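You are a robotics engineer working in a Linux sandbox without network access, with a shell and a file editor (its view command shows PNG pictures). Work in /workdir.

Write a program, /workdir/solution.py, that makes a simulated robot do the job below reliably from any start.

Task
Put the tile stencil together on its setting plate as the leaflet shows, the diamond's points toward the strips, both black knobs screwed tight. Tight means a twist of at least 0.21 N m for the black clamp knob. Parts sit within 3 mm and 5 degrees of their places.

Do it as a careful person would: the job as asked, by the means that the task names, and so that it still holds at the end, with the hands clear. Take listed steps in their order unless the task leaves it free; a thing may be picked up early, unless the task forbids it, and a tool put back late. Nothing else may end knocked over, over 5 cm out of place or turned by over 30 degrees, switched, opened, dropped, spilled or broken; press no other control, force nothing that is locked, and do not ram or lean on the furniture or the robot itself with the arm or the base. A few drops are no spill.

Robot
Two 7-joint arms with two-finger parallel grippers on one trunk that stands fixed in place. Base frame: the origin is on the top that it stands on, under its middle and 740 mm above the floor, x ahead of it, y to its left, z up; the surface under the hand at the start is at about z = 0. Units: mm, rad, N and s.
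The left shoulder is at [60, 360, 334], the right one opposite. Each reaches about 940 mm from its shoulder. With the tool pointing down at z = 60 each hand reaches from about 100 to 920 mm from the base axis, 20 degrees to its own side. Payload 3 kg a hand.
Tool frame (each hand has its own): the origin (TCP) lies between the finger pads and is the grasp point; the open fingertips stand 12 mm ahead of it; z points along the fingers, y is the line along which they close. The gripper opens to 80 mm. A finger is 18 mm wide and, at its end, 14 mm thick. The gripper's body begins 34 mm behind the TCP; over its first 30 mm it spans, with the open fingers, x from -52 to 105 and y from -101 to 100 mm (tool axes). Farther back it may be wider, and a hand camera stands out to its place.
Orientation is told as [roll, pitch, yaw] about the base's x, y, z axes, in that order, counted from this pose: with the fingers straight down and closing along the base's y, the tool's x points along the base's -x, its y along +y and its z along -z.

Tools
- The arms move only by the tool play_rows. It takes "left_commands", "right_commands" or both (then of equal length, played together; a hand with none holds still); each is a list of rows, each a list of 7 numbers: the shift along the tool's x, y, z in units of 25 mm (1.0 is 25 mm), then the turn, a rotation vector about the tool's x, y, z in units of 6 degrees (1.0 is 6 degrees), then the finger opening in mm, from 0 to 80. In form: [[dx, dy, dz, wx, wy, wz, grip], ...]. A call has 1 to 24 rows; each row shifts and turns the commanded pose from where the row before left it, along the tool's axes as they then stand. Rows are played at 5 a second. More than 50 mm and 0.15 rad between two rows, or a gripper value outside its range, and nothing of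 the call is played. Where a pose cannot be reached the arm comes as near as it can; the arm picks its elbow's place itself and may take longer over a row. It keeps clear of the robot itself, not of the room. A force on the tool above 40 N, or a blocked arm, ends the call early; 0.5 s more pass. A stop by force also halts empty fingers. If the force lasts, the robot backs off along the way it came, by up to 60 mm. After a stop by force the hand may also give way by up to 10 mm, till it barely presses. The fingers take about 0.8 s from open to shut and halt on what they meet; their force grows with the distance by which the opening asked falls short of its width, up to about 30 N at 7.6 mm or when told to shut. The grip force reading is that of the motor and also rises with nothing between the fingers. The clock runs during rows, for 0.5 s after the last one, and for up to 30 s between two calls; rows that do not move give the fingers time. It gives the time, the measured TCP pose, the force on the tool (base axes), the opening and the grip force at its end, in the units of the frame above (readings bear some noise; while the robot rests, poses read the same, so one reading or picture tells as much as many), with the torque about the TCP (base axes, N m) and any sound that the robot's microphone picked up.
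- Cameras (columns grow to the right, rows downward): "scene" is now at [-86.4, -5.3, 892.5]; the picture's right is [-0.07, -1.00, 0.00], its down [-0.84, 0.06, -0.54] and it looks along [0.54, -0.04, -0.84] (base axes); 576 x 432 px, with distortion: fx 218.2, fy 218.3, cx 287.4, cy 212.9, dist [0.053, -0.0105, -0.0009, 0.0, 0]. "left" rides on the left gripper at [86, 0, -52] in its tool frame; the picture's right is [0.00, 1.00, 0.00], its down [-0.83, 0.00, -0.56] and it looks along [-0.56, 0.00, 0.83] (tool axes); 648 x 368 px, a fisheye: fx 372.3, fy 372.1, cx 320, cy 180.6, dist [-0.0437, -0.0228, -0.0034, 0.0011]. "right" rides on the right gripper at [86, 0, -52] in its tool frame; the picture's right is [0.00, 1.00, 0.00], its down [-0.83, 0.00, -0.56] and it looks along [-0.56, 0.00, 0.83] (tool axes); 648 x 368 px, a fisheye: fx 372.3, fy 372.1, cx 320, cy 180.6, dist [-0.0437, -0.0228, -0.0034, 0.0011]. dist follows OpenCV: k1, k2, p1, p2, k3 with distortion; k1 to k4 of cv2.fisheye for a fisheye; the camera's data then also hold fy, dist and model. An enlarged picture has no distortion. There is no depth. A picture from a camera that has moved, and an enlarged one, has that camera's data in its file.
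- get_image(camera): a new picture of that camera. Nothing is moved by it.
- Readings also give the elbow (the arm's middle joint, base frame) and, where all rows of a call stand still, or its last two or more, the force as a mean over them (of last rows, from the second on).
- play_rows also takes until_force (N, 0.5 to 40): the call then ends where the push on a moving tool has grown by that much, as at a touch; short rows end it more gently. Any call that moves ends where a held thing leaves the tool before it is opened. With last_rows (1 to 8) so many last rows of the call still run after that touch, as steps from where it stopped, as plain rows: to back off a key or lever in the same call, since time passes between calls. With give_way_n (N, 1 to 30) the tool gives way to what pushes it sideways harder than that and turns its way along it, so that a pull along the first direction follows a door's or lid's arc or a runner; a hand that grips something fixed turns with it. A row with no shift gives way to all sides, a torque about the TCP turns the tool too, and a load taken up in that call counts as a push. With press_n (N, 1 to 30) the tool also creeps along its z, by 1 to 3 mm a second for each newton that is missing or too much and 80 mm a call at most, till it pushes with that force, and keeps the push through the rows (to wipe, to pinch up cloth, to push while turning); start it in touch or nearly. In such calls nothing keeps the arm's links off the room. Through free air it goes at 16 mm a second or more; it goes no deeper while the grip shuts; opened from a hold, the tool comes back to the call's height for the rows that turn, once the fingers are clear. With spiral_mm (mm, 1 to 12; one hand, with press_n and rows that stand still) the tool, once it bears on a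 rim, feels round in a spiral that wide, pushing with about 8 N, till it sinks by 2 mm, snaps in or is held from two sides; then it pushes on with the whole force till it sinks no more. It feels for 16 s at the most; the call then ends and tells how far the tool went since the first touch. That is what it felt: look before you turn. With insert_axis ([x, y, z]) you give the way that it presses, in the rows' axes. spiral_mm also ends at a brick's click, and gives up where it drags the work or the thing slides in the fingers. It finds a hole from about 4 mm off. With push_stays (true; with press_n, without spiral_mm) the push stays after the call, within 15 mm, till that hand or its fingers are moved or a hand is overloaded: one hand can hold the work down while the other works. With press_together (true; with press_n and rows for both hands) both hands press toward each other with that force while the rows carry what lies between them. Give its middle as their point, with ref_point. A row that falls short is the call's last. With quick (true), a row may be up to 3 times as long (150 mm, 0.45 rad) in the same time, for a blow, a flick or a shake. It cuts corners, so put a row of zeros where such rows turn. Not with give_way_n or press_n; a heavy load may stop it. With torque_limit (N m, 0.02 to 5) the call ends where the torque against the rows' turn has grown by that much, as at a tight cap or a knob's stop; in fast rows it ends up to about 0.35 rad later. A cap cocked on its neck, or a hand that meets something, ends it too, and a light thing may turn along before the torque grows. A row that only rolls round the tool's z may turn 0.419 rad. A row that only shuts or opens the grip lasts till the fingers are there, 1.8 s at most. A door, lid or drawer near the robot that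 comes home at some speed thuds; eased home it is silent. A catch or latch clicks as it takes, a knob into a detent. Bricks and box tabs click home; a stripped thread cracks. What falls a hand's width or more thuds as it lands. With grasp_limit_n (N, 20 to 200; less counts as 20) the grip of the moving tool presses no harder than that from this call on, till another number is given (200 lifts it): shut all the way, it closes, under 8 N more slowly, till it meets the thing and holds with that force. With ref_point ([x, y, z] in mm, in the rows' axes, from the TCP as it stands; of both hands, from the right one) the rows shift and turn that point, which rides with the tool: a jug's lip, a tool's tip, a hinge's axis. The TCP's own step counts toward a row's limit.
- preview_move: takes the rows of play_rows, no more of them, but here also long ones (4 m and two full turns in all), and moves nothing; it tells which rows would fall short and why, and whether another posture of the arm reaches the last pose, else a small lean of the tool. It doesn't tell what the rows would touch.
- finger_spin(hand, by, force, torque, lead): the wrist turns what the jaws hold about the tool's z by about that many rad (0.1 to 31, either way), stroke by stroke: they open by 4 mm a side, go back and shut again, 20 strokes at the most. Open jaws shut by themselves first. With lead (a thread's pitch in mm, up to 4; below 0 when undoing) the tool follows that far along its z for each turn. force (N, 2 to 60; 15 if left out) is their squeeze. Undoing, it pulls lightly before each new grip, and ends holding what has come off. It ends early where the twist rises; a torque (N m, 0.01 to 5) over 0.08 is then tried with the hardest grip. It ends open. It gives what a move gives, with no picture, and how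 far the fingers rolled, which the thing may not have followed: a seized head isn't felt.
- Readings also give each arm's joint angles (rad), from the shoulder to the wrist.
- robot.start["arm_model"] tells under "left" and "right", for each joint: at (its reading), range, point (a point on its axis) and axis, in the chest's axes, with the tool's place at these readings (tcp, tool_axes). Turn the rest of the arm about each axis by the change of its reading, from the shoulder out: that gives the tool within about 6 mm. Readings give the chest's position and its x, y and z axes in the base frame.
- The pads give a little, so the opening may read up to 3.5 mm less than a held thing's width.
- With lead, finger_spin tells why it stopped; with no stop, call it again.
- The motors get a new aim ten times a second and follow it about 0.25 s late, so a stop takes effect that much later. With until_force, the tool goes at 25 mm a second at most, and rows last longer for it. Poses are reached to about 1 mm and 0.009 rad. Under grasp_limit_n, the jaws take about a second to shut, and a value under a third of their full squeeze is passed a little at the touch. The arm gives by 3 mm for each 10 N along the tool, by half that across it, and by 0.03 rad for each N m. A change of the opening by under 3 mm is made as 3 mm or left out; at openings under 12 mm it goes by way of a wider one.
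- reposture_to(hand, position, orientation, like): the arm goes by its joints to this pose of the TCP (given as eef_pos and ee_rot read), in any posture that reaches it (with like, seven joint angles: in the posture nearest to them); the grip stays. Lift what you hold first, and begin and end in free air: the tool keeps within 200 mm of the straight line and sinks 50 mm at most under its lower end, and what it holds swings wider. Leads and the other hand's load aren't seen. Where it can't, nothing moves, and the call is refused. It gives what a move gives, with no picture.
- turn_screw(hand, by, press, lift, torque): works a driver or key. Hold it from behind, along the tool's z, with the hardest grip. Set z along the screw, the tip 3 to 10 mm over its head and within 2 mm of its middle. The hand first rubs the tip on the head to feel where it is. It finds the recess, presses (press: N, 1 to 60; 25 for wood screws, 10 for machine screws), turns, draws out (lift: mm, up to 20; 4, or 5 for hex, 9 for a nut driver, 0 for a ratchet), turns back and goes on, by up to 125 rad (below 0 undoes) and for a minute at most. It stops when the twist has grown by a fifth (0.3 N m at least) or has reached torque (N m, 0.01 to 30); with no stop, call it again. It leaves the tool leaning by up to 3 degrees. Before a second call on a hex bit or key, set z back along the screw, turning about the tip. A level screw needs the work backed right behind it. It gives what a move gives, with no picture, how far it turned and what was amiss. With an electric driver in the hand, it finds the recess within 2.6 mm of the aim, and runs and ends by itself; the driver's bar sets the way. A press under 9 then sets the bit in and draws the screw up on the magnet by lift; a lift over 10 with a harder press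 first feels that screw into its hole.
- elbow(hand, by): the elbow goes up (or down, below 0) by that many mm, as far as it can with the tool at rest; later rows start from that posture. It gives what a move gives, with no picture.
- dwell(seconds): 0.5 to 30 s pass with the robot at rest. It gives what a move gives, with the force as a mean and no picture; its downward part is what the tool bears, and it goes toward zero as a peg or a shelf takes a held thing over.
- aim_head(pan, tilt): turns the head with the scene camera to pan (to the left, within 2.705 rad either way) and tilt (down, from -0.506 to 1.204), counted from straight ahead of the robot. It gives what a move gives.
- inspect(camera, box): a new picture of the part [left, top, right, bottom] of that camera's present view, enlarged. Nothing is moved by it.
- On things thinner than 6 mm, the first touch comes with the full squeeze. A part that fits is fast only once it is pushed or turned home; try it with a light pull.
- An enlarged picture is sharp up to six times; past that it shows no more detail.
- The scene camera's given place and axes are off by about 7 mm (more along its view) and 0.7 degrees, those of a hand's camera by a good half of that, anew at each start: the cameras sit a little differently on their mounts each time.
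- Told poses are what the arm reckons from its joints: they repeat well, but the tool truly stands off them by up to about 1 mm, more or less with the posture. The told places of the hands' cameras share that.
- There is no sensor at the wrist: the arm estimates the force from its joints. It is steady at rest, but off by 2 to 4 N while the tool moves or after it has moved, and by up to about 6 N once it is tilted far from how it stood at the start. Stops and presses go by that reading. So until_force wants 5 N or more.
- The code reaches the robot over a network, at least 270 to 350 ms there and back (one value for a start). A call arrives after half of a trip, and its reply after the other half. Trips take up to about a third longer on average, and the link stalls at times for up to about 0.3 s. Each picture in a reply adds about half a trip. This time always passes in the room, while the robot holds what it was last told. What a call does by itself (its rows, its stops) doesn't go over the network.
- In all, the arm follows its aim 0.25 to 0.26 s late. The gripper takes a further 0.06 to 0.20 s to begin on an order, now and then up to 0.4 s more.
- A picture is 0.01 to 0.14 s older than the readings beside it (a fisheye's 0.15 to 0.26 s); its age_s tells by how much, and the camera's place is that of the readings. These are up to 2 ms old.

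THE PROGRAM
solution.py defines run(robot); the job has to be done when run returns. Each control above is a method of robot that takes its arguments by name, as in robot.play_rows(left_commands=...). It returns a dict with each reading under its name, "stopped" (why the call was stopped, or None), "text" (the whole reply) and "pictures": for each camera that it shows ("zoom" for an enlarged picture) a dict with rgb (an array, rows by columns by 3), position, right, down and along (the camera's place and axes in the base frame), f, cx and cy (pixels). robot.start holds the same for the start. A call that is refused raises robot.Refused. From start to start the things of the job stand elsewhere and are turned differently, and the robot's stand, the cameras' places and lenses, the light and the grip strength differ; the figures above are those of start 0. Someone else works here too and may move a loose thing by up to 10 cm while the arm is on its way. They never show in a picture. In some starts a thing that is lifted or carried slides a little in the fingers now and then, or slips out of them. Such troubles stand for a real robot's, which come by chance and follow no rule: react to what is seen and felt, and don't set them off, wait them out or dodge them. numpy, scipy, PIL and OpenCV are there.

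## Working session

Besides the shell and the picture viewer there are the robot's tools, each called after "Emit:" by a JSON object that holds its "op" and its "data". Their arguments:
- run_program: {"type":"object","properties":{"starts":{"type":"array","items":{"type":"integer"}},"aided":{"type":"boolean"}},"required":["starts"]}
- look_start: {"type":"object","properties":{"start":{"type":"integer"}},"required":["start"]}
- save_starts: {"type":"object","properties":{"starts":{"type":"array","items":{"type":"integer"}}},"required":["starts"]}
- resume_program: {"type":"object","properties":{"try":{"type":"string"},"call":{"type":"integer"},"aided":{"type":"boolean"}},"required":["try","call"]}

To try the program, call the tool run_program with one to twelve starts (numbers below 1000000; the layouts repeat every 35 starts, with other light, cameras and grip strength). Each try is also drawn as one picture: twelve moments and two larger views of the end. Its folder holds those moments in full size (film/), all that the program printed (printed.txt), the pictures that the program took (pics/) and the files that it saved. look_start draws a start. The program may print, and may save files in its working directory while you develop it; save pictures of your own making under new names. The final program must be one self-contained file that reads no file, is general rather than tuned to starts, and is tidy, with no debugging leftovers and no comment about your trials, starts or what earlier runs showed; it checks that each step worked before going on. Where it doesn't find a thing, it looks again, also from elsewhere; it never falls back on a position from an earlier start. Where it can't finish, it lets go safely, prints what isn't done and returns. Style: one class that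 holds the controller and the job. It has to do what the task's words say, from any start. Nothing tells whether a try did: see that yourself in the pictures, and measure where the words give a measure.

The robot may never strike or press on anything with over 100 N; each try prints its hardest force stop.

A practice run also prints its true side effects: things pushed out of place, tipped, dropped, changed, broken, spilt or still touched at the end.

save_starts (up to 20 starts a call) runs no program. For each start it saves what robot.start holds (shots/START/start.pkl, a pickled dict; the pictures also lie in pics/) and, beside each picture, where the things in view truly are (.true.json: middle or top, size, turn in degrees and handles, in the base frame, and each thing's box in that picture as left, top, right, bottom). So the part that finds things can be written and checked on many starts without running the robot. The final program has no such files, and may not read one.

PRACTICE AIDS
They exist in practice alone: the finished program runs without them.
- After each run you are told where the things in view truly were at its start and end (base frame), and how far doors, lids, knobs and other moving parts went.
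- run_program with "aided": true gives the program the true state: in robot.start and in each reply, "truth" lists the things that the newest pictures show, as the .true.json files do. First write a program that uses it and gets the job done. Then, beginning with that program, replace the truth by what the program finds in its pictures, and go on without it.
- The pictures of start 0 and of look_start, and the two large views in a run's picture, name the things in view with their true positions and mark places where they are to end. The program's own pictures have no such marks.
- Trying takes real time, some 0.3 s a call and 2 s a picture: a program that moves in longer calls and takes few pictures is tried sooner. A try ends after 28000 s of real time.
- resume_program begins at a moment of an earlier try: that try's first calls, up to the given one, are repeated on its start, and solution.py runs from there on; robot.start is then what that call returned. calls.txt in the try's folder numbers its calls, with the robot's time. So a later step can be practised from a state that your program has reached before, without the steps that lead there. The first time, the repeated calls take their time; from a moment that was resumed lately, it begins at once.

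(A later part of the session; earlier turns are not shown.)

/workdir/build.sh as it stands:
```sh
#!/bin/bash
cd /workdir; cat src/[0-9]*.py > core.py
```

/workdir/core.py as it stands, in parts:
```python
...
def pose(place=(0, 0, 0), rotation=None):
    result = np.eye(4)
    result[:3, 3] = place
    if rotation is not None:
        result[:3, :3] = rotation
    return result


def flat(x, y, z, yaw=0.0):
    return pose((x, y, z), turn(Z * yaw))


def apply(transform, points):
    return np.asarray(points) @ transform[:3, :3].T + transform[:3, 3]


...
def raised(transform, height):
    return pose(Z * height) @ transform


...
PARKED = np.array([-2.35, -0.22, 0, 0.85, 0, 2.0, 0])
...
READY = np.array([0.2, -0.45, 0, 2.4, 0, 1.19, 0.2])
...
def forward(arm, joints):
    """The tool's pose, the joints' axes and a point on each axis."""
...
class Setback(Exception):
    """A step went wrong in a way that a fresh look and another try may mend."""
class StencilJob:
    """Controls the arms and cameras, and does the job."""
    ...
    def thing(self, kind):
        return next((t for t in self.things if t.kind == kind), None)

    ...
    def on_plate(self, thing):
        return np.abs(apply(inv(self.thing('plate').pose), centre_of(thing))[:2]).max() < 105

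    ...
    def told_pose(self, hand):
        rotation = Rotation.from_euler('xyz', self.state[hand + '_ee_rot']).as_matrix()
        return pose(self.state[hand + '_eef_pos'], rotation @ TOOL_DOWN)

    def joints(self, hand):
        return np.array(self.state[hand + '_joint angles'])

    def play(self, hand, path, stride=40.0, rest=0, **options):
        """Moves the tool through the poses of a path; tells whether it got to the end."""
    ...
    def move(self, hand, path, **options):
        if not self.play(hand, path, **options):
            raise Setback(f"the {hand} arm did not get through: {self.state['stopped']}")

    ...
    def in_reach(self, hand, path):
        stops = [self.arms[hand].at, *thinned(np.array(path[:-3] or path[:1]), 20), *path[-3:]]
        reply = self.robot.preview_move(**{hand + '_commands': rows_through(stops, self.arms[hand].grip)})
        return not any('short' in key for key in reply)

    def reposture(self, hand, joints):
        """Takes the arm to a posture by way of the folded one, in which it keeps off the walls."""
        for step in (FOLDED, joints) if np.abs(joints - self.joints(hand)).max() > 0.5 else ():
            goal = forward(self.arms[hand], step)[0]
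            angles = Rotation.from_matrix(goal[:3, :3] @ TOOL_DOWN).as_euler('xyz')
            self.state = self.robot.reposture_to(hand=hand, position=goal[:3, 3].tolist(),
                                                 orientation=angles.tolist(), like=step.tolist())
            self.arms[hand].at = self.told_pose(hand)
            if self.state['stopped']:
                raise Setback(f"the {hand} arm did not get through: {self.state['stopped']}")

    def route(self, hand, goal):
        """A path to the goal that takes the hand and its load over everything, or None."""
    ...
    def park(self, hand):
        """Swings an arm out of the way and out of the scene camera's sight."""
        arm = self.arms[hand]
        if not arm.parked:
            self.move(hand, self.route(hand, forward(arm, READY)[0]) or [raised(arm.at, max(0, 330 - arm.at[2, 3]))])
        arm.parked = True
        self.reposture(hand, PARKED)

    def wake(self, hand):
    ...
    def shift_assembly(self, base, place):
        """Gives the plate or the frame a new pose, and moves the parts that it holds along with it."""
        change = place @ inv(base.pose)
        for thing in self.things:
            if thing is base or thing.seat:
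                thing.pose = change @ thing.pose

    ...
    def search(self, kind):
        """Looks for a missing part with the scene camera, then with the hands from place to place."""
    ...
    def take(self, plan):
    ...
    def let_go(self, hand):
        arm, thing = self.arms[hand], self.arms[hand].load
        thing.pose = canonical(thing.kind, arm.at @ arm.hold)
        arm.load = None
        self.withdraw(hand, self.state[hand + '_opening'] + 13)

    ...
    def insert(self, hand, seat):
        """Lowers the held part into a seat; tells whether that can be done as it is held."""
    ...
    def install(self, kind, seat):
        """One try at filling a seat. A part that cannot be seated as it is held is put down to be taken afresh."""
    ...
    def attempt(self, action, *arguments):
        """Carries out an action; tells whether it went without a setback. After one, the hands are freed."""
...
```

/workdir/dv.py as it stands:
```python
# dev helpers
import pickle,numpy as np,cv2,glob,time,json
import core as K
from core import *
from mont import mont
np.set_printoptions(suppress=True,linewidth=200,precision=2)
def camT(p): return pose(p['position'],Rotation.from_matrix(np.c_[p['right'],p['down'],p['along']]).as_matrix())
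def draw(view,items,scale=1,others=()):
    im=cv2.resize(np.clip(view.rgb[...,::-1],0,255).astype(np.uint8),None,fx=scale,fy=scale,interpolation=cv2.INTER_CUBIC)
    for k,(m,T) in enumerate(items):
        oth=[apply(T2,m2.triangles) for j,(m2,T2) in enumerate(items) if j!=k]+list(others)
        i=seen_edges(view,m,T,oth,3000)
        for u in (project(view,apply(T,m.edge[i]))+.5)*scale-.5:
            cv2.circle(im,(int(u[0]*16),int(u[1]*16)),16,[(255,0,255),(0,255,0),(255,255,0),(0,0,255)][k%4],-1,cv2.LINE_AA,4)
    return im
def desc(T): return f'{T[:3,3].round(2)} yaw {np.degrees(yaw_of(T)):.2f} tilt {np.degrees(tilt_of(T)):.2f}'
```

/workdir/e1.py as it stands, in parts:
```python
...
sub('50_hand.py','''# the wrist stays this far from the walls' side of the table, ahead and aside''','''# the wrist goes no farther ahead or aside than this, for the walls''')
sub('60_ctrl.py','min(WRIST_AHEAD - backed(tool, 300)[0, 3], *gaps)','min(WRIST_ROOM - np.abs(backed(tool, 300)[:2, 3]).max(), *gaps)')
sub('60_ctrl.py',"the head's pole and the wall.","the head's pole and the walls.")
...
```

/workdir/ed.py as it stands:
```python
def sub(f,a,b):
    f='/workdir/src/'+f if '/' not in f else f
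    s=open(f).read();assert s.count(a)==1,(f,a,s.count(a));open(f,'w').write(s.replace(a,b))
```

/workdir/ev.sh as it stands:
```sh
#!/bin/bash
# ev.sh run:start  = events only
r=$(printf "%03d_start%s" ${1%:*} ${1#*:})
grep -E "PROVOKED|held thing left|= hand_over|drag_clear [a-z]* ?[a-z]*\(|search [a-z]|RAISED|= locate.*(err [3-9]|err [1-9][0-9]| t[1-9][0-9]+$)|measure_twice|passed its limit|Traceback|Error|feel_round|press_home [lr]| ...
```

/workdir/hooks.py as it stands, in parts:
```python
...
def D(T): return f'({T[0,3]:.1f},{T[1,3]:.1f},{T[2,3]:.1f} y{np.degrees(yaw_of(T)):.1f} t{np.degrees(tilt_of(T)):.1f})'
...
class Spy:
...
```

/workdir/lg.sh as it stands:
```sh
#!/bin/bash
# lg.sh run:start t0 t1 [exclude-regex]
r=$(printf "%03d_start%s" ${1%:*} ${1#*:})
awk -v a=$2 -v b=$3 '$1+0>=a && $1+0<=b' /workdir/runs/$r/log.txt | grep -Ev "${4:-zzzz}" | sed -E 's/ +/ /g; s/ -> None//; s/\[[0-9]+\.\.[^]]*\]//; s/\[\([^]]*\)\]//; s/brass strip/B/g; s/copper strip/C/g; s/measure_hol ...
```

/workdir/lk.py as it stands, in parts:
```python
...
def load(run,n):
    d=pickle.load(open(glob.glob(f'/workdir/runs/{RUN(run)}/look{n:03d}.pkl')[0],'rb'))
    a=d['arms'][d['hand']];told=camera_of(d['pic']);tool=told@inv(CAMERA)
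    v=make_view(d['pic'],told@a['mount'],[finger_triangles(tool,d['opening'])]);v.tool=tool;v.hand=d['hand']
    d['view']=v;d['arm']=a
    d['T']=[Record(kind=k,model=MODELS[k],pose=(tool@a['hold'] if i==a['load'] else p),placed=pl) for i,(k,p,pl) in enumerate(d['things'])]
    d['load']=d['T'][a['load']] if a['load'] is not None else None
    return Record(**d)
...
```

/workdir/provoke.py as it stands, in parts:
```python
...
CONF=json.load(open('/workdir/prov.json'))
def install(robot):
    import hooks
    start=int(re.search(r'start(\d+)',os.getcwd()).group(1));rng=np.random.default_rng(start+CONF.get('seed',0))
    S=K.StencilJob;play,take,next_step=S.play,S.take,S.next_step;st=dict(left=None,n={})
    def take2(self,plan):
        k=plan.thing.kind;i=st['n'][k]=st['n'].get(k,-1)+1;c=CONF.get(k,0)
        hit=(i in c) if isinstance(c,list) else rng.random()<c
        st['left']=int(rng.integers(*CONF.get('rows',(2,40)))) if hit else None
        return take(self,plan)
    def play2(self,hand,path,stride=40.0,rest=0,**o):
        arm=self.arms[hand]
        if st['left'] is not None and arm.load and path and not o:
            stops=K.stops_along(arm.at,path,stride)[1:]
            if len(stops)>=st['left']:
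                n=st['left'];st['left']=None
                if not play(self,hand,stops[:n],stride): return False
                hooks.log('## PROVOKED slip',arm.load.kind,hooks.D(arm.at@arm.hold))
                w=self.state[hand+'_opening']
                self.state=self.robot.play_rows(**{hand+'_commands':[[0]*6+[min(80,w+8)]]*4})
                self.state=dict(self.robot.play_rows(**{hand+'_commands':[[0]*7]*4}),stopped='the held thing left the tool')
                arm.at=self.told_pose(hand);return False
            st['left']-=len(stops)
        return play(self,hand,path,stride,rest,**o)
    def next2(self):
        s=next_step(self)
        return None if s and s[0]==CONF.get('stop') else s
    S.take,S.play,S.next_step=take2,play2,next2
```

```bash
cd /workdir && python3 - <<'E'
import glob,re
for f in sorted(glob.glob('runs/0[12][0-9]_start*/log.txt')):
    if int(f[5:8])<15: continue
    n=0;bad=[];prev=None;first=[]
    for l in open(f):
        m=re.search(r'^ *([\d.]+) +look (\w+).*tool(\(.*?\)) q\[(.*?)\]',l)
        if m:
            q=[float(x) for x in m[4].split()];n+=1
            if abs(q[2])>1.3:
                bad.append(m[1])
                if prev and abs(prev[2][2])<=1.3: first.append((prev[0],prev[1],prev[3],prev[2][:4],'->',m[1],m[2],m[3],q[:4]))
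            prev=m[1],m[2],q,m[3]
    if bad:
        print(f[5:16],n,len(bad))
        for x in first: print('   ',*x)
E
```

```text
015_start52 126 1
    885.0 left (356.4,210.2,77.6 y179.5 t179.4) [0.35, 0.03, 0.11, 2.93] -> 909.6 left (354.9,209.2,144.1 y179.5 t179.1) [-2.28, 0.28, 2.68, 2.94]
016_start39 40 4
    227.4 left (247.3,438.6,76.9 y-90.1 t142.6) [-0.14, -0.08, -0.56, 3.02] -> 240.0 left (329.8,149.9,83.0 y90.8 t142.6) [-1.48, -0.29, 2.35, 2.58]
016_start58 60 5
    238.9 left (246.6,438.2,77.3 y-89.7 t142.1) [-0.27, -0.07, -0.43, 3.01] -> 252.4 left (313.4,169.0,83.3 y70.8 t142.2) [-1.21, -0.21, 2.12, 2.74]
017_start41 106 33
    385.6 left (246.9,437.9,76.7 y-90.0 t142.8) [-0.46, -0.07, -0.23, 3.02] -> 398.1 left (329.6,163.7,82.4 y82.4 t142.7) [-1.5, -0.24, 2.36, 2.65]
    475.3 left (301.8,415.0,35.3 y-89.8 t150.3) [-1.65, 0.35, 1.09, 2.98] -> 478.2 left (302.1,432.9,79.7 y-89.8 t150.3) [-2.4, 0.21, 1.84, 2.99]
    844.0 left (342.1,74.5,77.3 y-172.5 t179.4) [1.49, 0.21, -0.61, 2.7] -> 1016.5 left (341.4,74.6,143.4 y-172.7 t179.6) [-0.5, -0.23, 1.37, 2.71]
017_start46 41 5
    249.7 left (247.4,437.4,75.9 y-89.9 t142.5) [-0.31, -0.07, -0.38, 3.02] -> 262.4 left (329.7,148.8,82.5 y90.4 t142.5) [-1.41, -0.31, 2.3, 2.58]
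017_start49 96 34
    252.6 left (247.1,437.9,77.0 y-89.8 t143.1) [-0.07, -0.09, -0.62, 3.02] -> 265.2 left (377.0,150.4,84.1 y91.5 t142.8) [-1.9, -0.29, 2.68, 2.48]
    296.5 left (356.9,421.7,33.3 y89.5 t165.3) [-1.26, 0.32, 0.84, 2.92] -> 299.4 left (357.8,429.9,80.9 y89.6 t165.3) [-2.04, 0.2, 1.66, 2.95]
    348.5 left (301.6,415.4,34.9 y-90.0 t150.2) [-1.66, 0.36, 1.1, 2.98] -> 351.4 left (302.5,432.7,79.5 y-89.9 t150.2) [-2.39, 0.21, 1.82, 2.99]
    570.0 left (400.1,199.1,129.0 y-179.9 t179.7) [-0.75, -0.21, 1.3, 2.78] -> 578.6 left (230.0,-92.5,112.8 y174.7 t179.9) [-1.5, -0.24, 2.73, 2.45]
019_start71 123 2
    1178.0 left (355.4,239.6,78.3 y179.6 t179.2) [0.78, 0.0, -0.4, 2.97] -> 1350.8 left (353.6,238.6,145.1 y179.6 t179.3) [-2.4, 0.33, 2.7, 2.98]
020_start54 125 1
    413.3 left (372.7,447.3,150.2 y-90.0 t150.4) [0.55, -0.33, -1.07, 2.82] -> 422.4 left (302.3,416.2,35.4 y-89.8 t150.2) [1.5, -0.35, -2.05, 2.98]
020_start56 114 5
    769.5 left (353.2,138.9,78.1 y179.8 t179.8) [1.31, 0.12, -0.59, 2.81] -> 946.7 left (352.0,138.6,144.8 y179.8 t179.8) [-1.83, 0.2, 2.41, 2.82]
```

```bash
cd /workdir && sed -n '500,522p' runs/020_start56/calls.txt | cut -c1-200; grep -n "# 50[2-9]\|# 51[0-9]" runs/020_start56/log.txt | sed -E 's/row [0-9, ]+\(/(/' | cut -c1-220 | head; W=140 ./ev.sh 20:70; W=140 ./ev.sh 20:73
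```

```text
500 1033.6 s preview_move
501 1034.1 s preview_move
502 1036.9 s play_rows
503 1039.4 s play_rows
504 1049.1 s preview_move
505 1050.9 s preview_move
506 1051.7 s preview_move
507 1053.0 s preview_move
508 1053.3 s preview_move
509 1055.1 s preview_move
510 1055.9 s preview_move
511 1057.3 s preview_move
512 1062.0 s play_rows
513 1073.7 s play_rows
514 1078.8 s reposture_to
515 1082.0 s reposture_to
516 1085.2 s reposture_to
517 1088.0 s reposture_to
518 1088.3 s preview_move
519 1091.7 s play_rows
520 1092.0 s get_image
521 1101.1 s preview_move
522 1103.8 s play_rows
720:1039.4     # 504 preview left hand would fall short: (row 1: the arm would meet the robot's body; short by 30
730:1039.4     # 505 preview left hand would fall short: (row 1: the arm would meet the robot's body; short by 36.0 m
733:1039.4     # 506 preview left hand would fall short: (row 6: the arm would meet the robot's body; short by 18.0 mm and 0.07 
743:1039.4     # 507 preview left hand would fall short: (row 1: the arm would meet the robot's body; short by 28
746:1039.4     # 508 preview left hand would fall short: (row 1: the arm would meet the robot's body; short by 30
756:1039.4     # 509 preview left hand would fall short: (row 1: the arm would meet the robot's body; short by 36.0 m
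759:1039.4     # 510 preview left hand would fall short: (row 6: the arm would meet the robot's body; short by 18.0 mm and 0.07 
769:1039.4     # 511 preview left hand would fall short: (row 1: the arm would meet the robot's body; short by 28
 145 measure_twice score 0.64 (458,-213,11 y-12 t6)
 256 ## PROVOKED slip B (247,414,26 y-89 t0)
 260 take ('the left arm did not get through: the held thing left the tool')
 376 ## PROVOKED slip C (386,156,66 y176 t0)
 393 measure_twice score 0.78 (385,155,28 y-4 t0)
 406 measure_twice score 0.77 (385,155,28 y-4 t0)
 422 ## PROVOKED slip C (385,155,52 y-4 t0)
 426 take ('the left arm did not get through: the held thing left the tool')
 440 measure_twice score 0.77 (385,155,28 y-4 t0)
 459 measure_twice score 0.79 (385,155,28 y-4 t0)
 480 ## PROVOKED slip C (446,-38,53 y56 t2)
 484 put_down ('the left arm did not get through: the held thing left the tool')
 511 ## PROVOKED slip C (423,30,68 y29 t0)
 547 ## PROVOKED slip C (437,12,70 y1 t91)
 551 hand_over ('the left arm did not get through: the held thing left the tool')
 581 ## PROVOKED slip C (412,-29,88 y-45 t71)
 585 hand_over ('the left arm did not get through: the held thing left the tool')
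 610 ## PROVOKED slip C (423,-21,68 y-55 t87)
 614 hand_over ('the left arm did not get through: the held thing left the tool')
 671 = hand_over -> right 
 706 ## PROVOKED slip C (413,-64,26 y90 t0)
 710 take ('the right arm did not get through: the held thing left the tool')
 734 ## PROVOKED slip C (413,-63,26 y90 t0)
 738 take ('the right arm did not get through: the held thing left the tool')
 767 ## PROVOKED slip C (412,-50,69 y97 t0)
 964 ## PROVOKED slip ring (294,7,60 y-158 t0)
1112 ## PROVOKED slip handle (384,156,58 y80 t0)
1385 measure_twice score 0.77 (184,-277,1 y-23 t14)
1403 ## PROVOKED slip knob (186,-275,26 y44 t14)
1406 take ('the left arm did not get through: the held thing left the tool')
1527 ## PROVOKED slip knob (332,-181,39 y-49 t13)
1531 put_down ('the left arm did not get through: the held thing left the tool')
 194 ## PROVOKED slip B (412,364,26 y-90 t0)
 198 take ('the right arm did not get through: the held thing left the tool')
 274 ## PROVOKED slip B (247,340,116 y-90 t0)
 277 put_down ('the right arm did not get through: the held thing left the tool')
 299 ## PROVOKED slip B (247,331,59 y-90 t0)
 302 take ('the right arm did not get through: the held thing left the tool')
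 331 ## PROVOKED slip B (438,13,83 y-90 t1)
 335 put_down ('the right arm did not get through: the held thing left the tool')
 343 measure_twice score 0.70 (438,8,21 y88 t8)
 426 ## PROVOKED slip C (357,365,60 y-90 t0)
 430 take ('the right arm did not get through: the held thing left the tool')
 537 ## PROVOKED slip ring (196,-41,37 y176 t0)
 541 take ('the right arm did not get through: the held thing left the tool')
 568 ## PROVOKED slip ring (253,0,61 y-149 t0)
 690 ## PROVOKED slip ring (243,171,60 y-74 t0)
 762 ## PROVOKED slip diamond (278,29,60 y-44 t0)
 777 measure_twice score 0.57 (231,-0,30 y0 t89)
 850 ## PROVOKED slip diamond (227,-7,62 y0 t88)
 854 take ('the right arm did not get through: the held thing left the tool')
 990 ## PROVOKED slip knob (243,-265,64 y-139 t0)
1229 ## PROVOKED slip knob (247,-240,60 y-153 t151)
1232 put_down ('the left arm did not get through: the held thing left the tool')
1263 = locate -> None knob(252,-224,31 y-14 t179) TRUE err 3 y94 t180 
```

```bash
cd /workdir && python3 - <<'E'
from ed import sub
sub('60_ctrl.py','''            self.arms[hand].at = self.told_pose(hand)
            if self.state['stopped']:
                raise Setback(f"the {hand} arm did not get through: {self.state['stopped']}")
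''','''            self.arms[hand].at, self.arms[hand].parked = self.told_pose(hand), True
            if self.state['stopped']:
                raise Setback(f"the {hand} arm did not get through: {self.state['stopped']}")
''')
sub('60_ctrl.py','''            self.move(hand, self.route(hand, forward(arm, READY)[0]) or [raised(arm.at, max(0, 330 - arm.at[2, 3]))])
        arm.parked = True
        self.reposture(hand, PARKED)
''','''            path = self.route(hand, forward(arm, READY)[0])
            self.move(hand, path if path and self.in_reach(hand, path) else [raised(arm.at, max(0, 330 - arm.at[2, 3]))])
        self.reposture(hand, PARKED)
''')
E
./build.sh; cat > solution.py <<'E'
import sys;sys.path.insert(0,'/workdir')
import core as K, hooks
def run(robot):
    hooks.install();j=K.StencilJob(hooks.Spy(robot));hooks.JOB[0]=j
    for h in K.HANDS:
        print(h,j.joints(h),hooks.D(j.arms[h].at))
    j.arms['right'].parked=True
    for i in range(3):
        print(j.attempt(j.park,'left'),j.joints('left'),hooks.D(j.arms['left'].at),j.arms['left'].parked)
E
cat stub.py
```

```text
import sys
sys.path.insert(0,'/workdir')
from hooks import run
```

Emit:
{"op": "resume_program", "data": {"try": "020_start56", "call": 496}}

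```text
start 56: the program ran to its end; ended at 1036 s after 4 calls; force stops 0; side effects: none; picture: runs/021_start56/film.png
truly, at the start (base frame, mm): setting plate middle [353.0, 50.0, 19.0], turned -90.0 degrees; stencil frame middle [428.0, -215.0, 31.0], turned -90.0 degrees; brass strip middle [248.0, 315.0, 23.0], turned -90.0 degrees; copper strip middle [303.0, 315.0, 23.0], turned -90.0 degrees; brass strip middle [413.0, 315.0, 23.0], turned -90.0 degrees; copper strip middle [358.0, 315.0, 23.0], turned -90.0 degrees; brass ring middle [303.0, -120.0, 23.0], turned -90.0 degrees; brass ring middle [303.0, -192.0, 23.0], turned -90.0 degrees; brass ring middle [231.0, -120.0, 23.0], turned -90.0 degrees; brass ring middle [166.0, -118.0, 11.0], turned -124.0 degrees; copper diamond middle [285.0, -307.0, 23.0], turned -6.0 degrees; stencil handle middle [548.0, 330.0, 34.0], turned -170.0 degrees; black clamp knob middle [169.0, -241.0, 10.0], turned 30.0 degrees; black clamp knob middle [221.0, -229.0, 22.0], turned 143.0 degrees; stencil leaflet middle [637.0, 23.0, 133.0], turned -89.0 degrees; stencil ware board middle [353.0, 50.0, 10.0], turned -90.0 degrees
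truly, at the end (base frame, mm): setting plate middle [353.0, 50.0, 19.0], turned -90.0 degrees; stencil frame middle [353.0, 50.0, 37.0], turned -90.0 degrees; brass strip middle [377.0, 50.0, 29.0], turned -90.0 degrees; copper strip middle [353.0, 74.0, 29.0], turned 180.0 degrees; brass strip middle [329.0, 50.0, 29.0], turned -90.0 degrees; copper strip middle [353.0, 26.0, 29.0], turned 0.0 degrees; brass ring middle [304.0, 98.0, 29.0], turned 124.0 degrees; brass ring middle [401.0, 98.0, 29.0], turned -107.0 degrees; brass ring middle [304.0, 1.0, 29.0], turned -139.0 degrees; brass ring middle [401.0, 2.0, 29.0], turned -180.0 degrees; copper diamond middle [353.0, 50.0, 29.0], turned -135.0 degrees; stencil handle middle [353.0, 50.0, 65.0], turned 90.0 degrees; black clamp knob middle [198.0, -270.0, 25.0], turned -6.0 degrees; black clamp knob middle [353.0, 138.0, 53.0], turned -62.0 degrees
left [-1.44 -0.57  2.71  2.3  -0.52 -0.31  0.19] (183.6,-230.4,93.7 y75.0 t146.6)
right [-2.24 -0.22 -0.07  0.85 -0.04  2.    0.02] (-185.7,-608.5,882.2 y45.2 t150.6)
True [-2.21 -0.22 -0.09  0.84 -0.04  2.    0.02] (-185.4,608.8,882.0 y-45.3 t150.7) True
True [-2.21 -0.22 -0.09  0.84 -0.04  2.    0.02] (-185.4,608.8,882.0 y-45.3 t150.7) True
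True [-2.21 -0.22 -0.09  0.84 -0.04  2.    0.02] (-185.4,608.8,882.0 y-45.3 t150.7) True
```

```bash
cd /workdir && cp stub.py solution.py; W=130 ./ev.sh 19:54 | head -30; python3 - <<'E'
import pickle,glob
for f in sorted(glob.glob('runs/019_start54/look*.pkl'))[18:60]:
    d=pickle.load(open(f,'rb'))
    tr=[(x['name'][:3],x['centre'],x['yaw'],x['tilt']) for x in d['truth'] or [] if 'strip' in x['name'] and x['tilt']>20]
    if tr: print(f[-7:-4],d['call'],d['hand'],d['opening'],tr)
E
```

```text
 161 ## PROVOKED slip frame (452,-121,59 y15 t0)
 189 ## PROVOKED slip frame (425,65,51 y55 t0)
 316 ## PROVOKED slip B (373,192,88 y-103 t0)
 323 = locate -> None B(383,175,12 y68 t0) TRUE err 24 y-103 t11 
 334 measure_twice score 0.75 (370,185,31 y77 t10)
 392 ## PROVOKED slip B (283,426,87 y62 t4)
 421 measure_twice score 0.78 (272,424,18 y-113 t91)
 470 take ('the right arm did not get through: None')
 547 take ('the right arm did not get through: None')
 590 take ('the right arm did not get through: None')
 599 put_down ('the right arm did not get through: None')
 669 take ('the right arm did not get through: None')
 678 put_down ('the right arm did not get through: None')
 714 ## PROVOKED slip B (291,392,80 y-106 t88)
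 718 put_down ('the right arm did not get through: the held thing left the tool')
 765 = locate -> None B(299,395,19 y-90 t109) TRUE err 3 y-90 t114 
 799 = locate -> None B(400,-66,12 y-90 t0) TRUE err 4 y-90 t180 
 811 ## PROVOKED slip B (400,-66,61 y-90 t0)
 814 take ('the right arm did not get through: the held thing left the tool')
 821 = locate -> None B(400,-67,12 y-90 t0) TRUE err 4 y-90 t180 
 826 = locate -> None B(400,-67,12 y-90 t0) TRUE err 4 y-90 t180 
 853 press_home right B(402,151,21 y-102 t1) (402,152,19 y-104 t0)
 867 install ('the B did not go home')
 908 measure_twice score 0.56 (405,157,18 y74 t1)
 908 = locate -> None B(405,157,18 y74 t1) TRUE err 3 y-105 t177 
 915 press_home left B(402,152,22 y76 t3) (402,151,18 y75 t0)
 983 feel_round left (402,154,40 y75 t179) -> 5.38 
1000 feel_round left (402,152,40 y75 t179) -> 5.31 
1027 feel_round left (401,152,40 y75 t179) -> 5.23 
1029 insert ('the B would not go in')
044 215 left 80.0 [('bra', [263.0, 429.0, 18.0], -113.0, 91)]
045 219 left 80.0 [('bra', [263.0, 429.0, 18.0], -113.0, 91)]
046 232 right 79.8 [('bra', [263.0, 429.0, 18.0], -113.0, 91)]
047 266 right 79.8 [('bra', [263.0, 429.0, 17.0], -114.0, 90)]
048 289 right 79.5 [('bra', [262.0, 429.0, 17.0], -114.0, 90)]
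049 322 right 79.5 [('bra', [261.0, 430.0, 17.0], -114.0, 91)]
050 346 right 80.0 [('bra', [260.0, 429.0, 17.0], -114.0, 91)]
051 375 right 80.0 [('bra', [289.0, 393.0, 18.0], -90.0, 114)]
052 391 right 80.0 [('bra', [401.0, -62.0, 23.0], -90.0, 180)]
053 397 right 2.5 [('bra', [401.0, -62.0, 23.0], -90.0, 180)]
054 405 right 80.0 [('bra', [401.0, -63.0, 23.0], -90.0, 180)]
055 408 right 80.0 [('bra', [401.0, -63.0, 23.0], -90.0, 180)]
056 414 right 2.5 [('bra', [401.0, -63.0, 23.0], -90.0, 180)]
057 416 right 2.5 [('bra', [400.0, -54.0, 71.0], -90.0, 180)]
058 419 right 2.5 [('bra', [403.0, 157.0, 70.0], -105.0, 180)]
059 421 right 2.5 [('bra', [404.0, 156.0, 54.0], -105.0, 180)]
060 427 right 79.8 [('bra', [405.0, 157.0, 33.0], -105.0, 177)]
```

```bash
cd /workdir && python3 - <<'E'
s=open('provoke.py').read()
s=s.replace("        return take(self,plan)\n","""        if i==0 and k in CONF.get('plate',()):
            p=self.thing('plate');a=rng.uniform(0,6.28);r=rng.uniform(15,100)
            self.shift_assembly(p,K.pose((r*np.cos(a),r*np.sin(a),0))@p.pose@K.flat(0,0,0,rng.uniform(-.3,.3)));hooks.log('## PROVOKED plate belief',hooks.D(p.pose))
        return take(self,plan)
""")
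s=s.replace("    S.take,S.play","""    let_go=S.let_go
    def let_go2(self,hand):
        arm=self.arms[hand]
        if arm.load.kind=='diamond' and CONF.get('twist') and self.on_plate(arm.load) and not st.get('tw'):
            st['tw']=1;c=K.apply(arm.at@arm.hold,(0,0,0));hooks.log('## PROVOKED twist')
            play(self,hand,[K.pose(c)@K.flat(0,0,0,np.radians(CONF['twist']))@K.pose(-c)@arm.at],rest=2)
        return let_go(self,hand)
    S.let_go=let_go2
    S.take,S.play""")
open('provoke.py','w').write(s)
E
echo '{"twist":12,"plate":["copper strip","ring","handle","knob"]}' > prov.json
```

```text
(no output)
```

Emit:
{"op": "resume_program", "data": {"try": "019_start54", "call": 391, "aided": true}}

```text
start 54: the program ran to its end; ended at 3779 s after 1755 calls; force stops 0; side effects: none; picture: runs/022_start54/film.png
truly, at the start (base frame, mm): setting plate middle [379.0, 158.0, 19.0], turned -15.0 degrees; stencil frame middle [444.0, -178.0, 31.0], turned -178.0 degrees; brass strip middle [248.0, 415.0, 23.0], turned -90.0 degrees; copper strip middle [303.0, 415.0, 23.0], turned -90.0 degrees; brass strip middle [413.0, 415.0, 23.0], turned -90.0 degrees; copper strip middle [358.0, 415.0, 23.0], turned -90.0 degrees; brass ring middle [303.0, -20.0, 23.0], turned -90.0 degrees; brass ring middle [303.0, -92.0, 23.0], turned -90.0 degrees; brass ring middle [202.0, 33.0, 23.0], turned -81.0 degrees; brass ring middle [166.0, -53.0, 17.0], turned 48.0 degrees; copper diamond middle [160.0, -129.0, 11.0], turned 121.0 degrees; stencil handle middle [548.0, 460.0, 33.0], turned 51.0 degrees; black clamp knob middle [234.0, -238.0, 22.0], turned 78.0 degrees; black clamp knob middle [159.0, -255.0, 10.0], turned -153.0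 degrees; stencil leaflet middle [638.0, 145.0, 133.0], turned -89.0 degrees; stencil ware board middle [353.0, 150.0, 10.0], turned -90.0 degrees
truly, at the end (base frame, mm): setting plate middle [354.0, 342.0, 19.0], turned -10.0 degrees; stencil frame middle [353.0, 343.0, 37.0], turned -100.0 degrees; brass strip middle [377.0, 339.0, 29.0], turned -100.0 degrees; copper strip middle [357.0, 367.0, 29.0], turned -10.0 degrees; brass strip middle [330.0, 348.0, 29.0], turned -100.0 degrees; copper strip middle [349.0, 320.0, 29.0], turned -10.0 degrees; brass ring middle [298.0, 304.0, 29.0], turned -110.0 degrees; brass ring middle [410.0, 382.0, 29.0], turned -1.0 degrees; brass ring middle [315.0, 399.0, 29.0], turned -154.0 degrees; brass ring middle [393.0, 287.0, 29.0], turned 20.0 degrees; copper diamond middle [354.0, 343.0, 29.0], turned -144.0 degrees; stencil handle middle [353.0, 343.0, 65.0], turned 80.0 degrees; black clamp knob middle [353.0, -31.0, 22.0], turned -11.0 degrees; black clamp knob middle [159.0, -255.0, 10.0], turned -153.0 degrees
Setback: the left arm did not get through: stopped in row 8 (left hand): the held thing left the tool; the commanded pose is now the measured one
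Setback: the fingers missed the ring
Setback: the ring would not go in
Setback: the knob would not go in
Setback: the knob would not go in
Setback: the knob would not go in
Setback: the knob would not go in
Setback: the knob would not go in
Setback: the knob would not go in
Setback: the knob would not go in
Setback: the knob would not go in
Setback: the knob would not go in
Setback: the knob would not go in
Setback: the knob would not go in
Setback: the knob would not go in
Setback: the knob would not go in
Setback: the knob would not go in
Setback: the knob would not go in
Setback: the knob would not go in
Setback: the knob would not go in
Setback: the knob would not go in
Setback: the knob would not go in
Not done: 2 x knob
```

```bash
cd /workdir && W=150 ./ev.sh 22:54 0 2100| head -40; python3 - <<'E'
import pickle,glob,numpy as np
last=None
for f in sorted(glob.glob('runs/022_start54/look*.pkl')):
    d=pickle.load(open(f,'rb'))
    tr=[(x['centre'],x['yaw']) for x in d['truth'] or [] if 'plate' in x['name']]
    if tr and (last is None or np.abs(np.subtract(tr[0][0],last)).max()>2): print(f[-7:-4],d['call'],d['hand'],d['opening'],tr);last=tr[0][0]
E
```

```text
1091 measure_twice score 0.65 (379,158,18 y75 t0)
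1109 measure_twice score 0.70 (356,165,18 y75 t0)
1203 = hand_over -> left 
1213 # 244  row 8 (left hand): the held thing left the tool
1216 put_down ('the left arm did not get through: stopped in row 8 (left hand): the held thing left the tool
1272 = hand_over -> right 
1332 ## PROVOKED plate belief (310,178,12 y-27 t0)
1404 search ring
1470 ## PROVOKED plate belief (304,169,12 y-27 t0)
1476 take ('the fingers missed the ring')
1535 insert ('the ring would not go in')
1572 search ring
1774 search diamond
1922 ## PROVOKED twist
1929 press_home left diamond(378,157,17 y131 t0) (378,157,18 y120 t0)
2000 ## PROVOKED plate belief (343,80,12 y-28 t0)
2081 ## PROVOKED plate belief (362,223,12 y0 t0)
001 19 left 80.0 [([379.0, 158.0, 19.0], -15.0)]
169 831 right 25.2 [([354.0, 342.0, 19.0], -10.0)]
```

```bash
cd /workdir && W=170 ./lg.sh 22:54 2075 2190 'preview' | head -60; python3 lk.py 22:54 a 3 0.66 167o 168o 169o 170o 171o 172o
```

```text
2081.6 travel left (232.8,-238.9,76.4 y167.5 t179.7)  -> True 
2081.6 = approach -> plan[left knob(233.1,-238.8,11.9 y17.5 t0.3) tool(233.0,-238.8,31.4 y167.5 t179.7) grasp(0.0,0.0,19.5 y150.0 t180.0)] [4.1s]
2081.6 ## PROVOKED plate belief (362.1,223.0,12.0 y0.7 t0.0)
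2081.6 take plan[left knob(233.1,-238.8,11.9 y17.5 t0.3) tool(233.0,-238.8,31.4 y167.5 t179.7) grasp(0.0,0.0,19.5 y150.0 t180.0)]
2085.3 feel left (233.0,-238.8,31.4 y167.5 t179.7) -> 1.49 at(233.0,-238.8,31.4 y167.5 t179.7) F[-1.1, -0.2, 0.5] 
2087.1 set_grip left 0.00 -> 27.00 
2089.6 look left -> view156 call 747 q[ 1.04 0.61 0.26 1.92 -0.24 0.65 1.23] F[-1.4, 0.5, 0.0] 
2089.6 mh view156 hold(1.0,0.0,19.0 y150.0 t179.9) world(231.7,-239.2,62.0 y17.4 t0.2) n1 met 0.80 col 0.98 sh 0.69 
2089.6 insert left 
2089.6 = insert -> False 
2089.6 put_down left
2097.2 travel left (322.4,-180.3,56.0 y45.0 t179.9)  -> True 
2097.2 # 751 play_rows stopped in row 8 (left hand): the force on the tool changed by as much as was asked; the commanded pose now li | 
2099.8 feel left (322.4,-180.3,26.0 y45.0 t179.9) 6.00 -> 6.88 at(323.3,-180.7,32.8 y45.2 t179.7) F[-1.6, -0.4, -0.1] 
2101.6 set_grip left 40.00 -> 40.00 
2103.7 install knob 
2103.7 examine knob 
2137.3 travel right (324.2,-179.8,108.3 y14.9 t179.8) -> True 
2137.3 look right -> view157 call 763 q[ 0.85 -0.13 -0.29 2.97 -0.13 0.3 -2.72] F[0.8, -0.6, 2.1] 
2137.3 locate knob(324.0,-180.1,13.8 y-120.1 t0.2) view157
2137.3 sightings knob(324.0,-180.1,13.8 y-120.1 t0.2) view157 25 ->  score 0.82 (323.6,-179.9,12.7 y167.0 t0.2) sh0.73 
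2137.3 = locate knob(323.2,-180.0,12.0 y154.2 t0.2) TRUE err 1.0 y-44 t0 
2137.3 = examine -> knob(323.2,-180.0,12.0 y154.2 t0.2) [7.7s]
2137.3 approach knob(323.2,-180.0,12.0 y154.2 t0.2) 
2141.3 travel right (323.3,-180.1,76.5 y19.2 t179.8)  -> True 
2141.3 = approach -> plan[right knob(323.2,-180.0,12.0 y154.2 t0.2) tool(323.2,-180.1,31.5 y19.2 t179.8) grasp(0.0,0.0,19.5 y-135.0 t180.0)] [1.2s]
2141.3 take plan[right knob(323.2,-180.0,12.0 y154.2 t0.2) tool(323.2,-180.1,31.5 y19.2 t179.8) grasp(0.0,0.0,19.5 y-135.0 t180.0)]
2145.0 feel right (323.2,-180.1,31.5 y19.2 t179.8) -> 1.49 at(323.2,-180.1,31.5 y19.2 t179.8) F[1.1, -0.5, 0.5] 
2146.8 set_grip right 0.00 -> 25.50 
2149.3 look right -> view158 call 770 q[ 0.92 -0.01 -0.32 2.96 0. 0.18 -2.88] F[0.7, -0.4, 1.5] 
2149.3 mh view158 hold(-0.0,0.5,19.2 y-135.0 t179.8) world(323.8,-179.7,62.1 y154.4 t0.4) n1 met 0.69 col 0.99 sh 0.56 
2149.3 insert right 
2158.2 travel right (348.7,83.7,96.2 y-179.4 t179.8) -> True 
2160.3 travel right (256.4,131.0,96.2 y-179.4 t179.8) -> True 
2162.6 travel right (222.0,228.9,96.3 y-179.4 t179.8) -> True 
2162.6 travel right (264.4,323.6,96.3 y-179.4 t179.8) -> False 
2166.9 travel right (360.3,363.0,96.3 y-179.4 t179.8) -> True 
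2169.0 travel right (360.9,311.1,96.2 y-179.4 t179.8)  -> True 
2169.0 line_up right (88.0,0.0,26.0 y-135.0 t0.0)
2169.0 look right -> view159 call 783 q[ 1.38 0.9 -0.31 1.35 0.3 0.93 0.99] F[1.4, -0.1, 0.8] 
2169.0 mh view159 hold(0.1,0.4,19.2 y-135.0 t179.5) world(362.3,311.5,76.8 y-44.7 t0.5) n1 met 0.62 col 0.99 sh 0.56 
2169.0 mb view159 -> False frame(362.0,223.6,19.0 y90.6 t0.0) n1 met 0.05 col 0.32 sh 0.22 
2172.1 look right -> view160 call 785 q[ 1.38 0.74 -0.33 1.33 0.24 1.11 1.02] F[0.2, 1.0, 1.1] 
2172.1 = line_up -> False 
2175.4 travel right (360.9,311.1,96.3 y-179.4 t179.5)  -> True 
2175.4 line_up right (88.0,0.0,26.0 y-135.0 t0.0)
2175.4 look right -> view161 call 788 q[ 1.36 0.89 -0.28 1.37 0.27 0.91 1. ] F[1.0, 0.2, 1.3] 
2175.4 mh view161 hold(0.2,0.4,19.1 y-135.0 t179.8) world(361.7,312.4,77.4 y-44.3 t0.5) n1 met 0.62 col 0.99 sh 0.56 
2175.4 mb view161 -> False frame(362.0,223.6,19.0 y90.6 t0.0) n1 met 0.05 col 0.32 sh 0.23 
2178.5 look right -> view162 call 790 q[ 1.36 0.73 -0.3 1.35 0.22 1.09 1.03] F[-0.2, 0.8, 1.4] 
2178.5 = line_up -> False 
2181.7 travel right (361.1,311.1,96.2 y-179.4 t179.8)  -> True 
2181.7 line_up right (88.0,0.0,26.0 y-135.0 t0.0)
2181.7 look right -> view163 call 793 q[ 1.36 0.89 -0.28 1.36 0.27 0.93 1. ] F[0.8, 0.2, 1.5] 
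2181.7 mh view163 hold(0.1,0.4,19.2 y-135.0 t179.5) world(360.9,311.1,76.7 y-44.3 t0.6) n1 met 0.62 col 0.99 sh 0.56 
2181.7 mb view163 -> False frame(362.0,223.6,19.0 y90.6 t0.0) n1 met 0.05 col 0.35 sh 0.24 
2184.8 look right -> view164 call 795 q[ 1.36 0.73 -0.3 1.34 0.22 1.1 1.03] F[-0.4, 0.8, 2.5] 
2184.8 = line_up -> False 
2188.1 travel right (303.9,322.6,96.3 y-179.9 t179.5) -> True 
```

View /workdir/v/a.png

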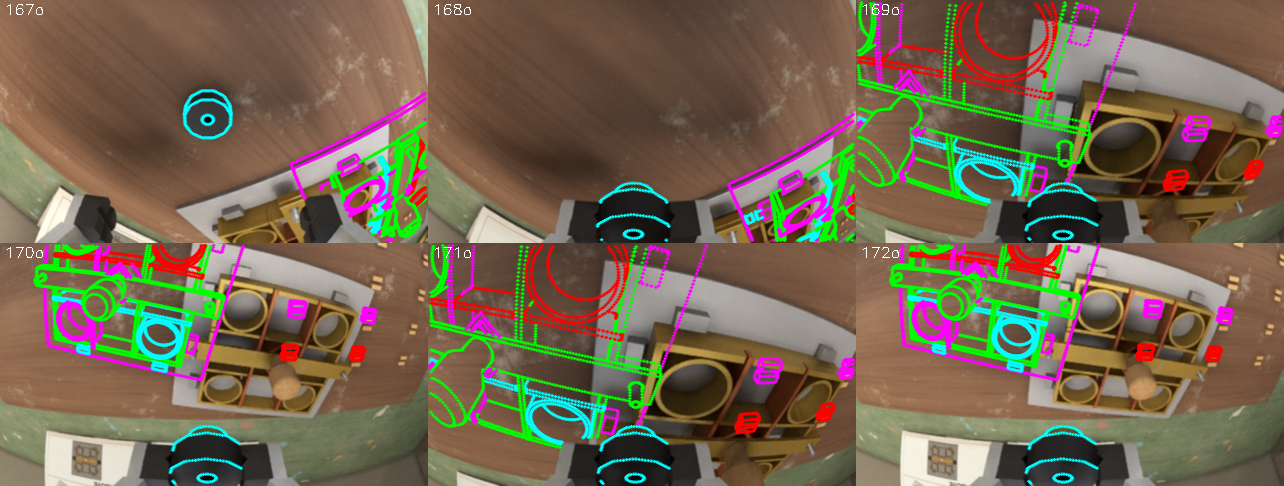

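```bash
cd /workdir && W=150 ./lg.sh 22:54 1455 1560 'preview|travel' | head -42; W=150 ./lg.sh 22:54 1195 1232 'preview' | head -24; W=150 ./lg.sh 22:54 1920 1945 'preview|travel'
```

```text
1460.4 look right -> view85 call 384 q[ 0.86 -0.25 0.5 2.83 0.24 0.54 -0.17] F[0.3, 0.2, 2.3] 
1460.4 examine ring 
1466.5 look right -> view86 call 387 q[ 0.62 0.08 0.32 2.67 -0.05 0.39 -0.34] F[-0.6, -1.2, 1.7] 
1466.5 locate ring(302.6,-19.6,12.1 y150.5 t0.4) view86
1466.5 sightings ring(302.6,-19.6,12.1 y150.5 t0.4) view86 25 ->  score 0.89 (302.6,-19.4,11.8 y152.4 t0.4) sh0.99 
1466.5 = locate ring(302.5,-19.5,12.1 y-85.0 t0.4) TRUE err 0.7 y-90 t0 
1466.5 sightings ring(302.7,-91.5,12.2 y108.0 t0.5) view86 15 ->  score 0.94 (302.3,-91.8,12.3 y108.4 t0.1) sh0.55 
1466.5 observe ring(302.7,-91.5,12.2 y108.0 t0.5) view86 ring(302.4,-91.8,12.1 y-164.3 t0.1) 
1466.5 sightings ring(201.5,33.6,12.3 y113.5 t0.9) view86 15 ->  score 0.95 (200.7,34.3,11.7 y112.9 t0.2) sh0.96 
1466.5 observe ring(201.5,33.6,12.3 y113.5 t0.9) view86 ring(200.9,34.0,12.0 y-105.0 t0.2) 
1466.5 = examine -> ring(302.5,-19.5,12.1 y-85.0 t0.4) [3.6s]
1466.5 approach ring(302.5,-19.5,12.1 y-85.0 t0.4) 
1470.3 = approach -> plan[right ring(302.5,-19.5,12.1 y-85.0 t0.4) tool(302.5,-19.4,37.1 y-100.0 t179.6) grasp(0.0,0.0,25.0 y-15.0 t180.0)] 
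1470.3 ## PROVOKED plate belief (304.4,169.2,12.0 y-27.3 t0.0)
1470.3 take plan[right ring(302.5,-19.5,12.1 y-85.0 t0.4) tool(302.5,-19.4,37.1 y-100.0 t179.6) grasp(0.0,0.0,25.0 y-15.0 t180.0)]
1474.0 feel right (302.5,-19.4,37.1 y-100.0 t179.6) -> 0.55 at(302.5,-19.4,37.1 y-100.0 t179.6) F[-0.4, -0.9, 1.5] 
1476.1 set_grip right 0.00 -> 0.00 
1476.1 take RAISED Setback('the fingers missed the ring')
1476.1 install RAISED Setback('the fingers missed the ring')
1477.5 set_grip right 0.00 -> 0.00 
1480.7 set_grip right 0.00 -> 0.00 
1482.5 install ring 
1482.5 examine ring 
1487.4 look right -> view87 call 399 q[ 0.54 -0.05 0.3 2.85 0.03 0.35 -0.5 ] F[0.8, -0.2, 0.8] 
1487.4 locate ring(302.4,-91.8,12.1 y-164.3 t0.1) view87
1487.4 sightings ring(302.4,-91.8,12.1 y-164.3 t0.1) view87 25 ->  score 0.87 (302.5,-91.7,12.0 y-161.8 t0.5) sh0.99 
1487.4 = locate ring(302.4,-91.9,12.3 y-94.5 t0.5) TRUE err 0.7 y-90 t0 
1487.4 sightings ring(302.5,-19.5,12.1 y-85.0 t0.4) view87 15 -> [score 0.00 (301.4,-15.6,7.9 y-87.9 t9.9),score 0.00 ] score 0.00 (301.4,-15.6,7.9 y-
1487.4 observe ring(302.5,-19.5,12.1 y-85.0 t0.4) view87 ring(302.5,-19.5,12.1 y-85.0 t0.4) 
1487.4 = examine -> ring(302.4,-91.9,12.3 y-94.5 t0.5) [3.0s]
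1487.4 approach ring(302.4,-91.9,12.3 y-94.5 t0.5) 
1490.8 = approach -> plan[right ring(302.4,-91.9,12.3 y-94.5 t0.5) tool(302.5,-91.6,37.3 y-109.5 t179.5) grasp(0.0,0.0,25.0 y-15.0 t180.0)] 
1490.8 take plan[right ring(302.4,-91.9,12.3 y-94.5 t0.5) tool(302.5,-91.6,37.3 y-109.5 t179.5) grasp(0.0,0.0,25.0 y-15.0 t180.0)]
1494.5 feel right (302.5,-91.6,37.3 y-109.5 t179.5) -> 0.78 at(302.5,-91.6,37.3 y-109.5 t179.5) F[-1.7, 1.0, 2.7] 
1496.4 set_grip right 0.00 -> 42.50 
1498.9 look right -> view88 call 406 q[ 0.52 0.06 0.29 2.84 -0.08 0.26 -0.34] F[1.0, -0.6, 0.0] 
1498.9 mh view88 hold(-0.5,0.5,25.5 y-15.0 t180.0) world(302.5,-91.0,61.3 y-94.4 t0.2) n1 met 0.70 col 0.99 sh 0.84 
1498.9 insert right 
1512.7 line_up right (48.2,48.2,0.0 y135.0 t0.0)
1512.7 look right -> view89 call 417 q[ 1.04 0.62 0.18 1.87 -0.17 0.67 1.27] F[0.9, -0.2, 1.1] 
1512.7 mh view89 hold(-0.4,0.5,25.5 y-15.0 t179.9) world(285.4,235.3,61.1 y-162.3 t0.2) n1 met 0.76 col 0.98 sh 0.84 
1512.7 mb view89 -> False frame(305.9,170.3,18.6 y62.8 t0.2) n1 met 0.07 col 0.31 sh 0.54 
1198.1 feel left (384.0,-34.6,145.6 y60.0 t135.0) -> 1.04 at(384.0,-34.6,145.6 y60.0 t135.0) F[-0.7, 0.3, 0.7] 
1199.9 set_grip left 0.00 -> 2.50 
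1201.8 set_grip right 47.00 -> 47.00 
1203.6 = hand_over -> left [1.5s]
1203.6 put_down left
1213.5 # 244 play_rows stopped in row 8 (left hand): the held thing left the tool; the commanded pose is now the measured one | 
1216.1 travel RAISED Setback('the left arm did not get through: stopped in row 8 (left hand): the held thing left the tool; the commanded pose is now 
1216.1 put_down RAISED Setback('the left arm did not get through: stopped in row 8 (left hand): the held thing left the tool; the commanded pose is no
1216.1 install RAISED Setback('the left arm did not get through: stopped in row 8 (left hand): the held thing left the tool; the commanded pose is now
1217.6 set_grip left 0.00 -> 0.00 
1219.6 install B 
1223.7 travel left (383.3,-131.1,147.4 y171.3 t180.0) -> True 
1223.7 look left -> view58 call 249 q[ 0.37 0.46 0.64 2.06 -0.4 0.74 1.1 ] F[-0.2, 0.7, -0.8] 
1223.7 locate B(415.4,-135.2,16.6 y-93.6 t10.8) view58
1223.7 sightings B(415.4,-135.2,16.6 y-93.6 t10.8) view58 25 ->  score 0.75 (423.9,-129.7,14.7 y-99.8 t89.8) sh1.00 [1.3s]
1223.7 = locate B(424.8,-129.8,13.4 y-99.8 t89.8) TRUE err 0.9 y-100 t90 [1.3s]
1223.7 examine B 
1922.0 feel left (378.7,158.3,54.5 y120.4 t179.1) -> 1.18 at(378.7,158.3,54.5 y120.4 t179.1) F[-0.6, 0.8, -0.1] 
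1922.0 = insert -> True 
1922.0 ## PROVOKED twist
1925.3 set_grip left 43.00 -> 43.00 
1927.4 confirm diamond(379.0,158.0,27.2 y132.2 t0.1)  left (378.7,158.3,54.5 y120.4 t179.1)
1929.4 look left -> view138 call 670 q[ 0.44 -0.08 0.13 2.81 0.03 0.39 -0.5 ] F[-1.2, 0.4, -0.1] 
1929.4 mb view138 -> True frame(378.9,157.9,18.8 y75.1 t0.1) n1 met 0.70 col 0.91 sh 0.58 
1929.4 measure_in_seat diamond(379.0,158.0,27.2 y132.2 t0.1)  view138 -> there True h-1.2 tw11.6 scores 0.70 0.82 0.83 0.83 0.47 0.14 sh0.91 
1929.4 press_home left diamond(378.9,157.8,17.5 y131.7 t0.1) (378.9,157.9,18.8 y120.1 t0.1)
1939.9 feel left (378.9,157.8,49.8 y-48.3 t179.9) 12.00 -> 2.62 at(378.9,157.8,49.8 y-48.3 t179.9) F[-1.7, 1.4, 5.9] 
1942.6 = press_home -> True 
```

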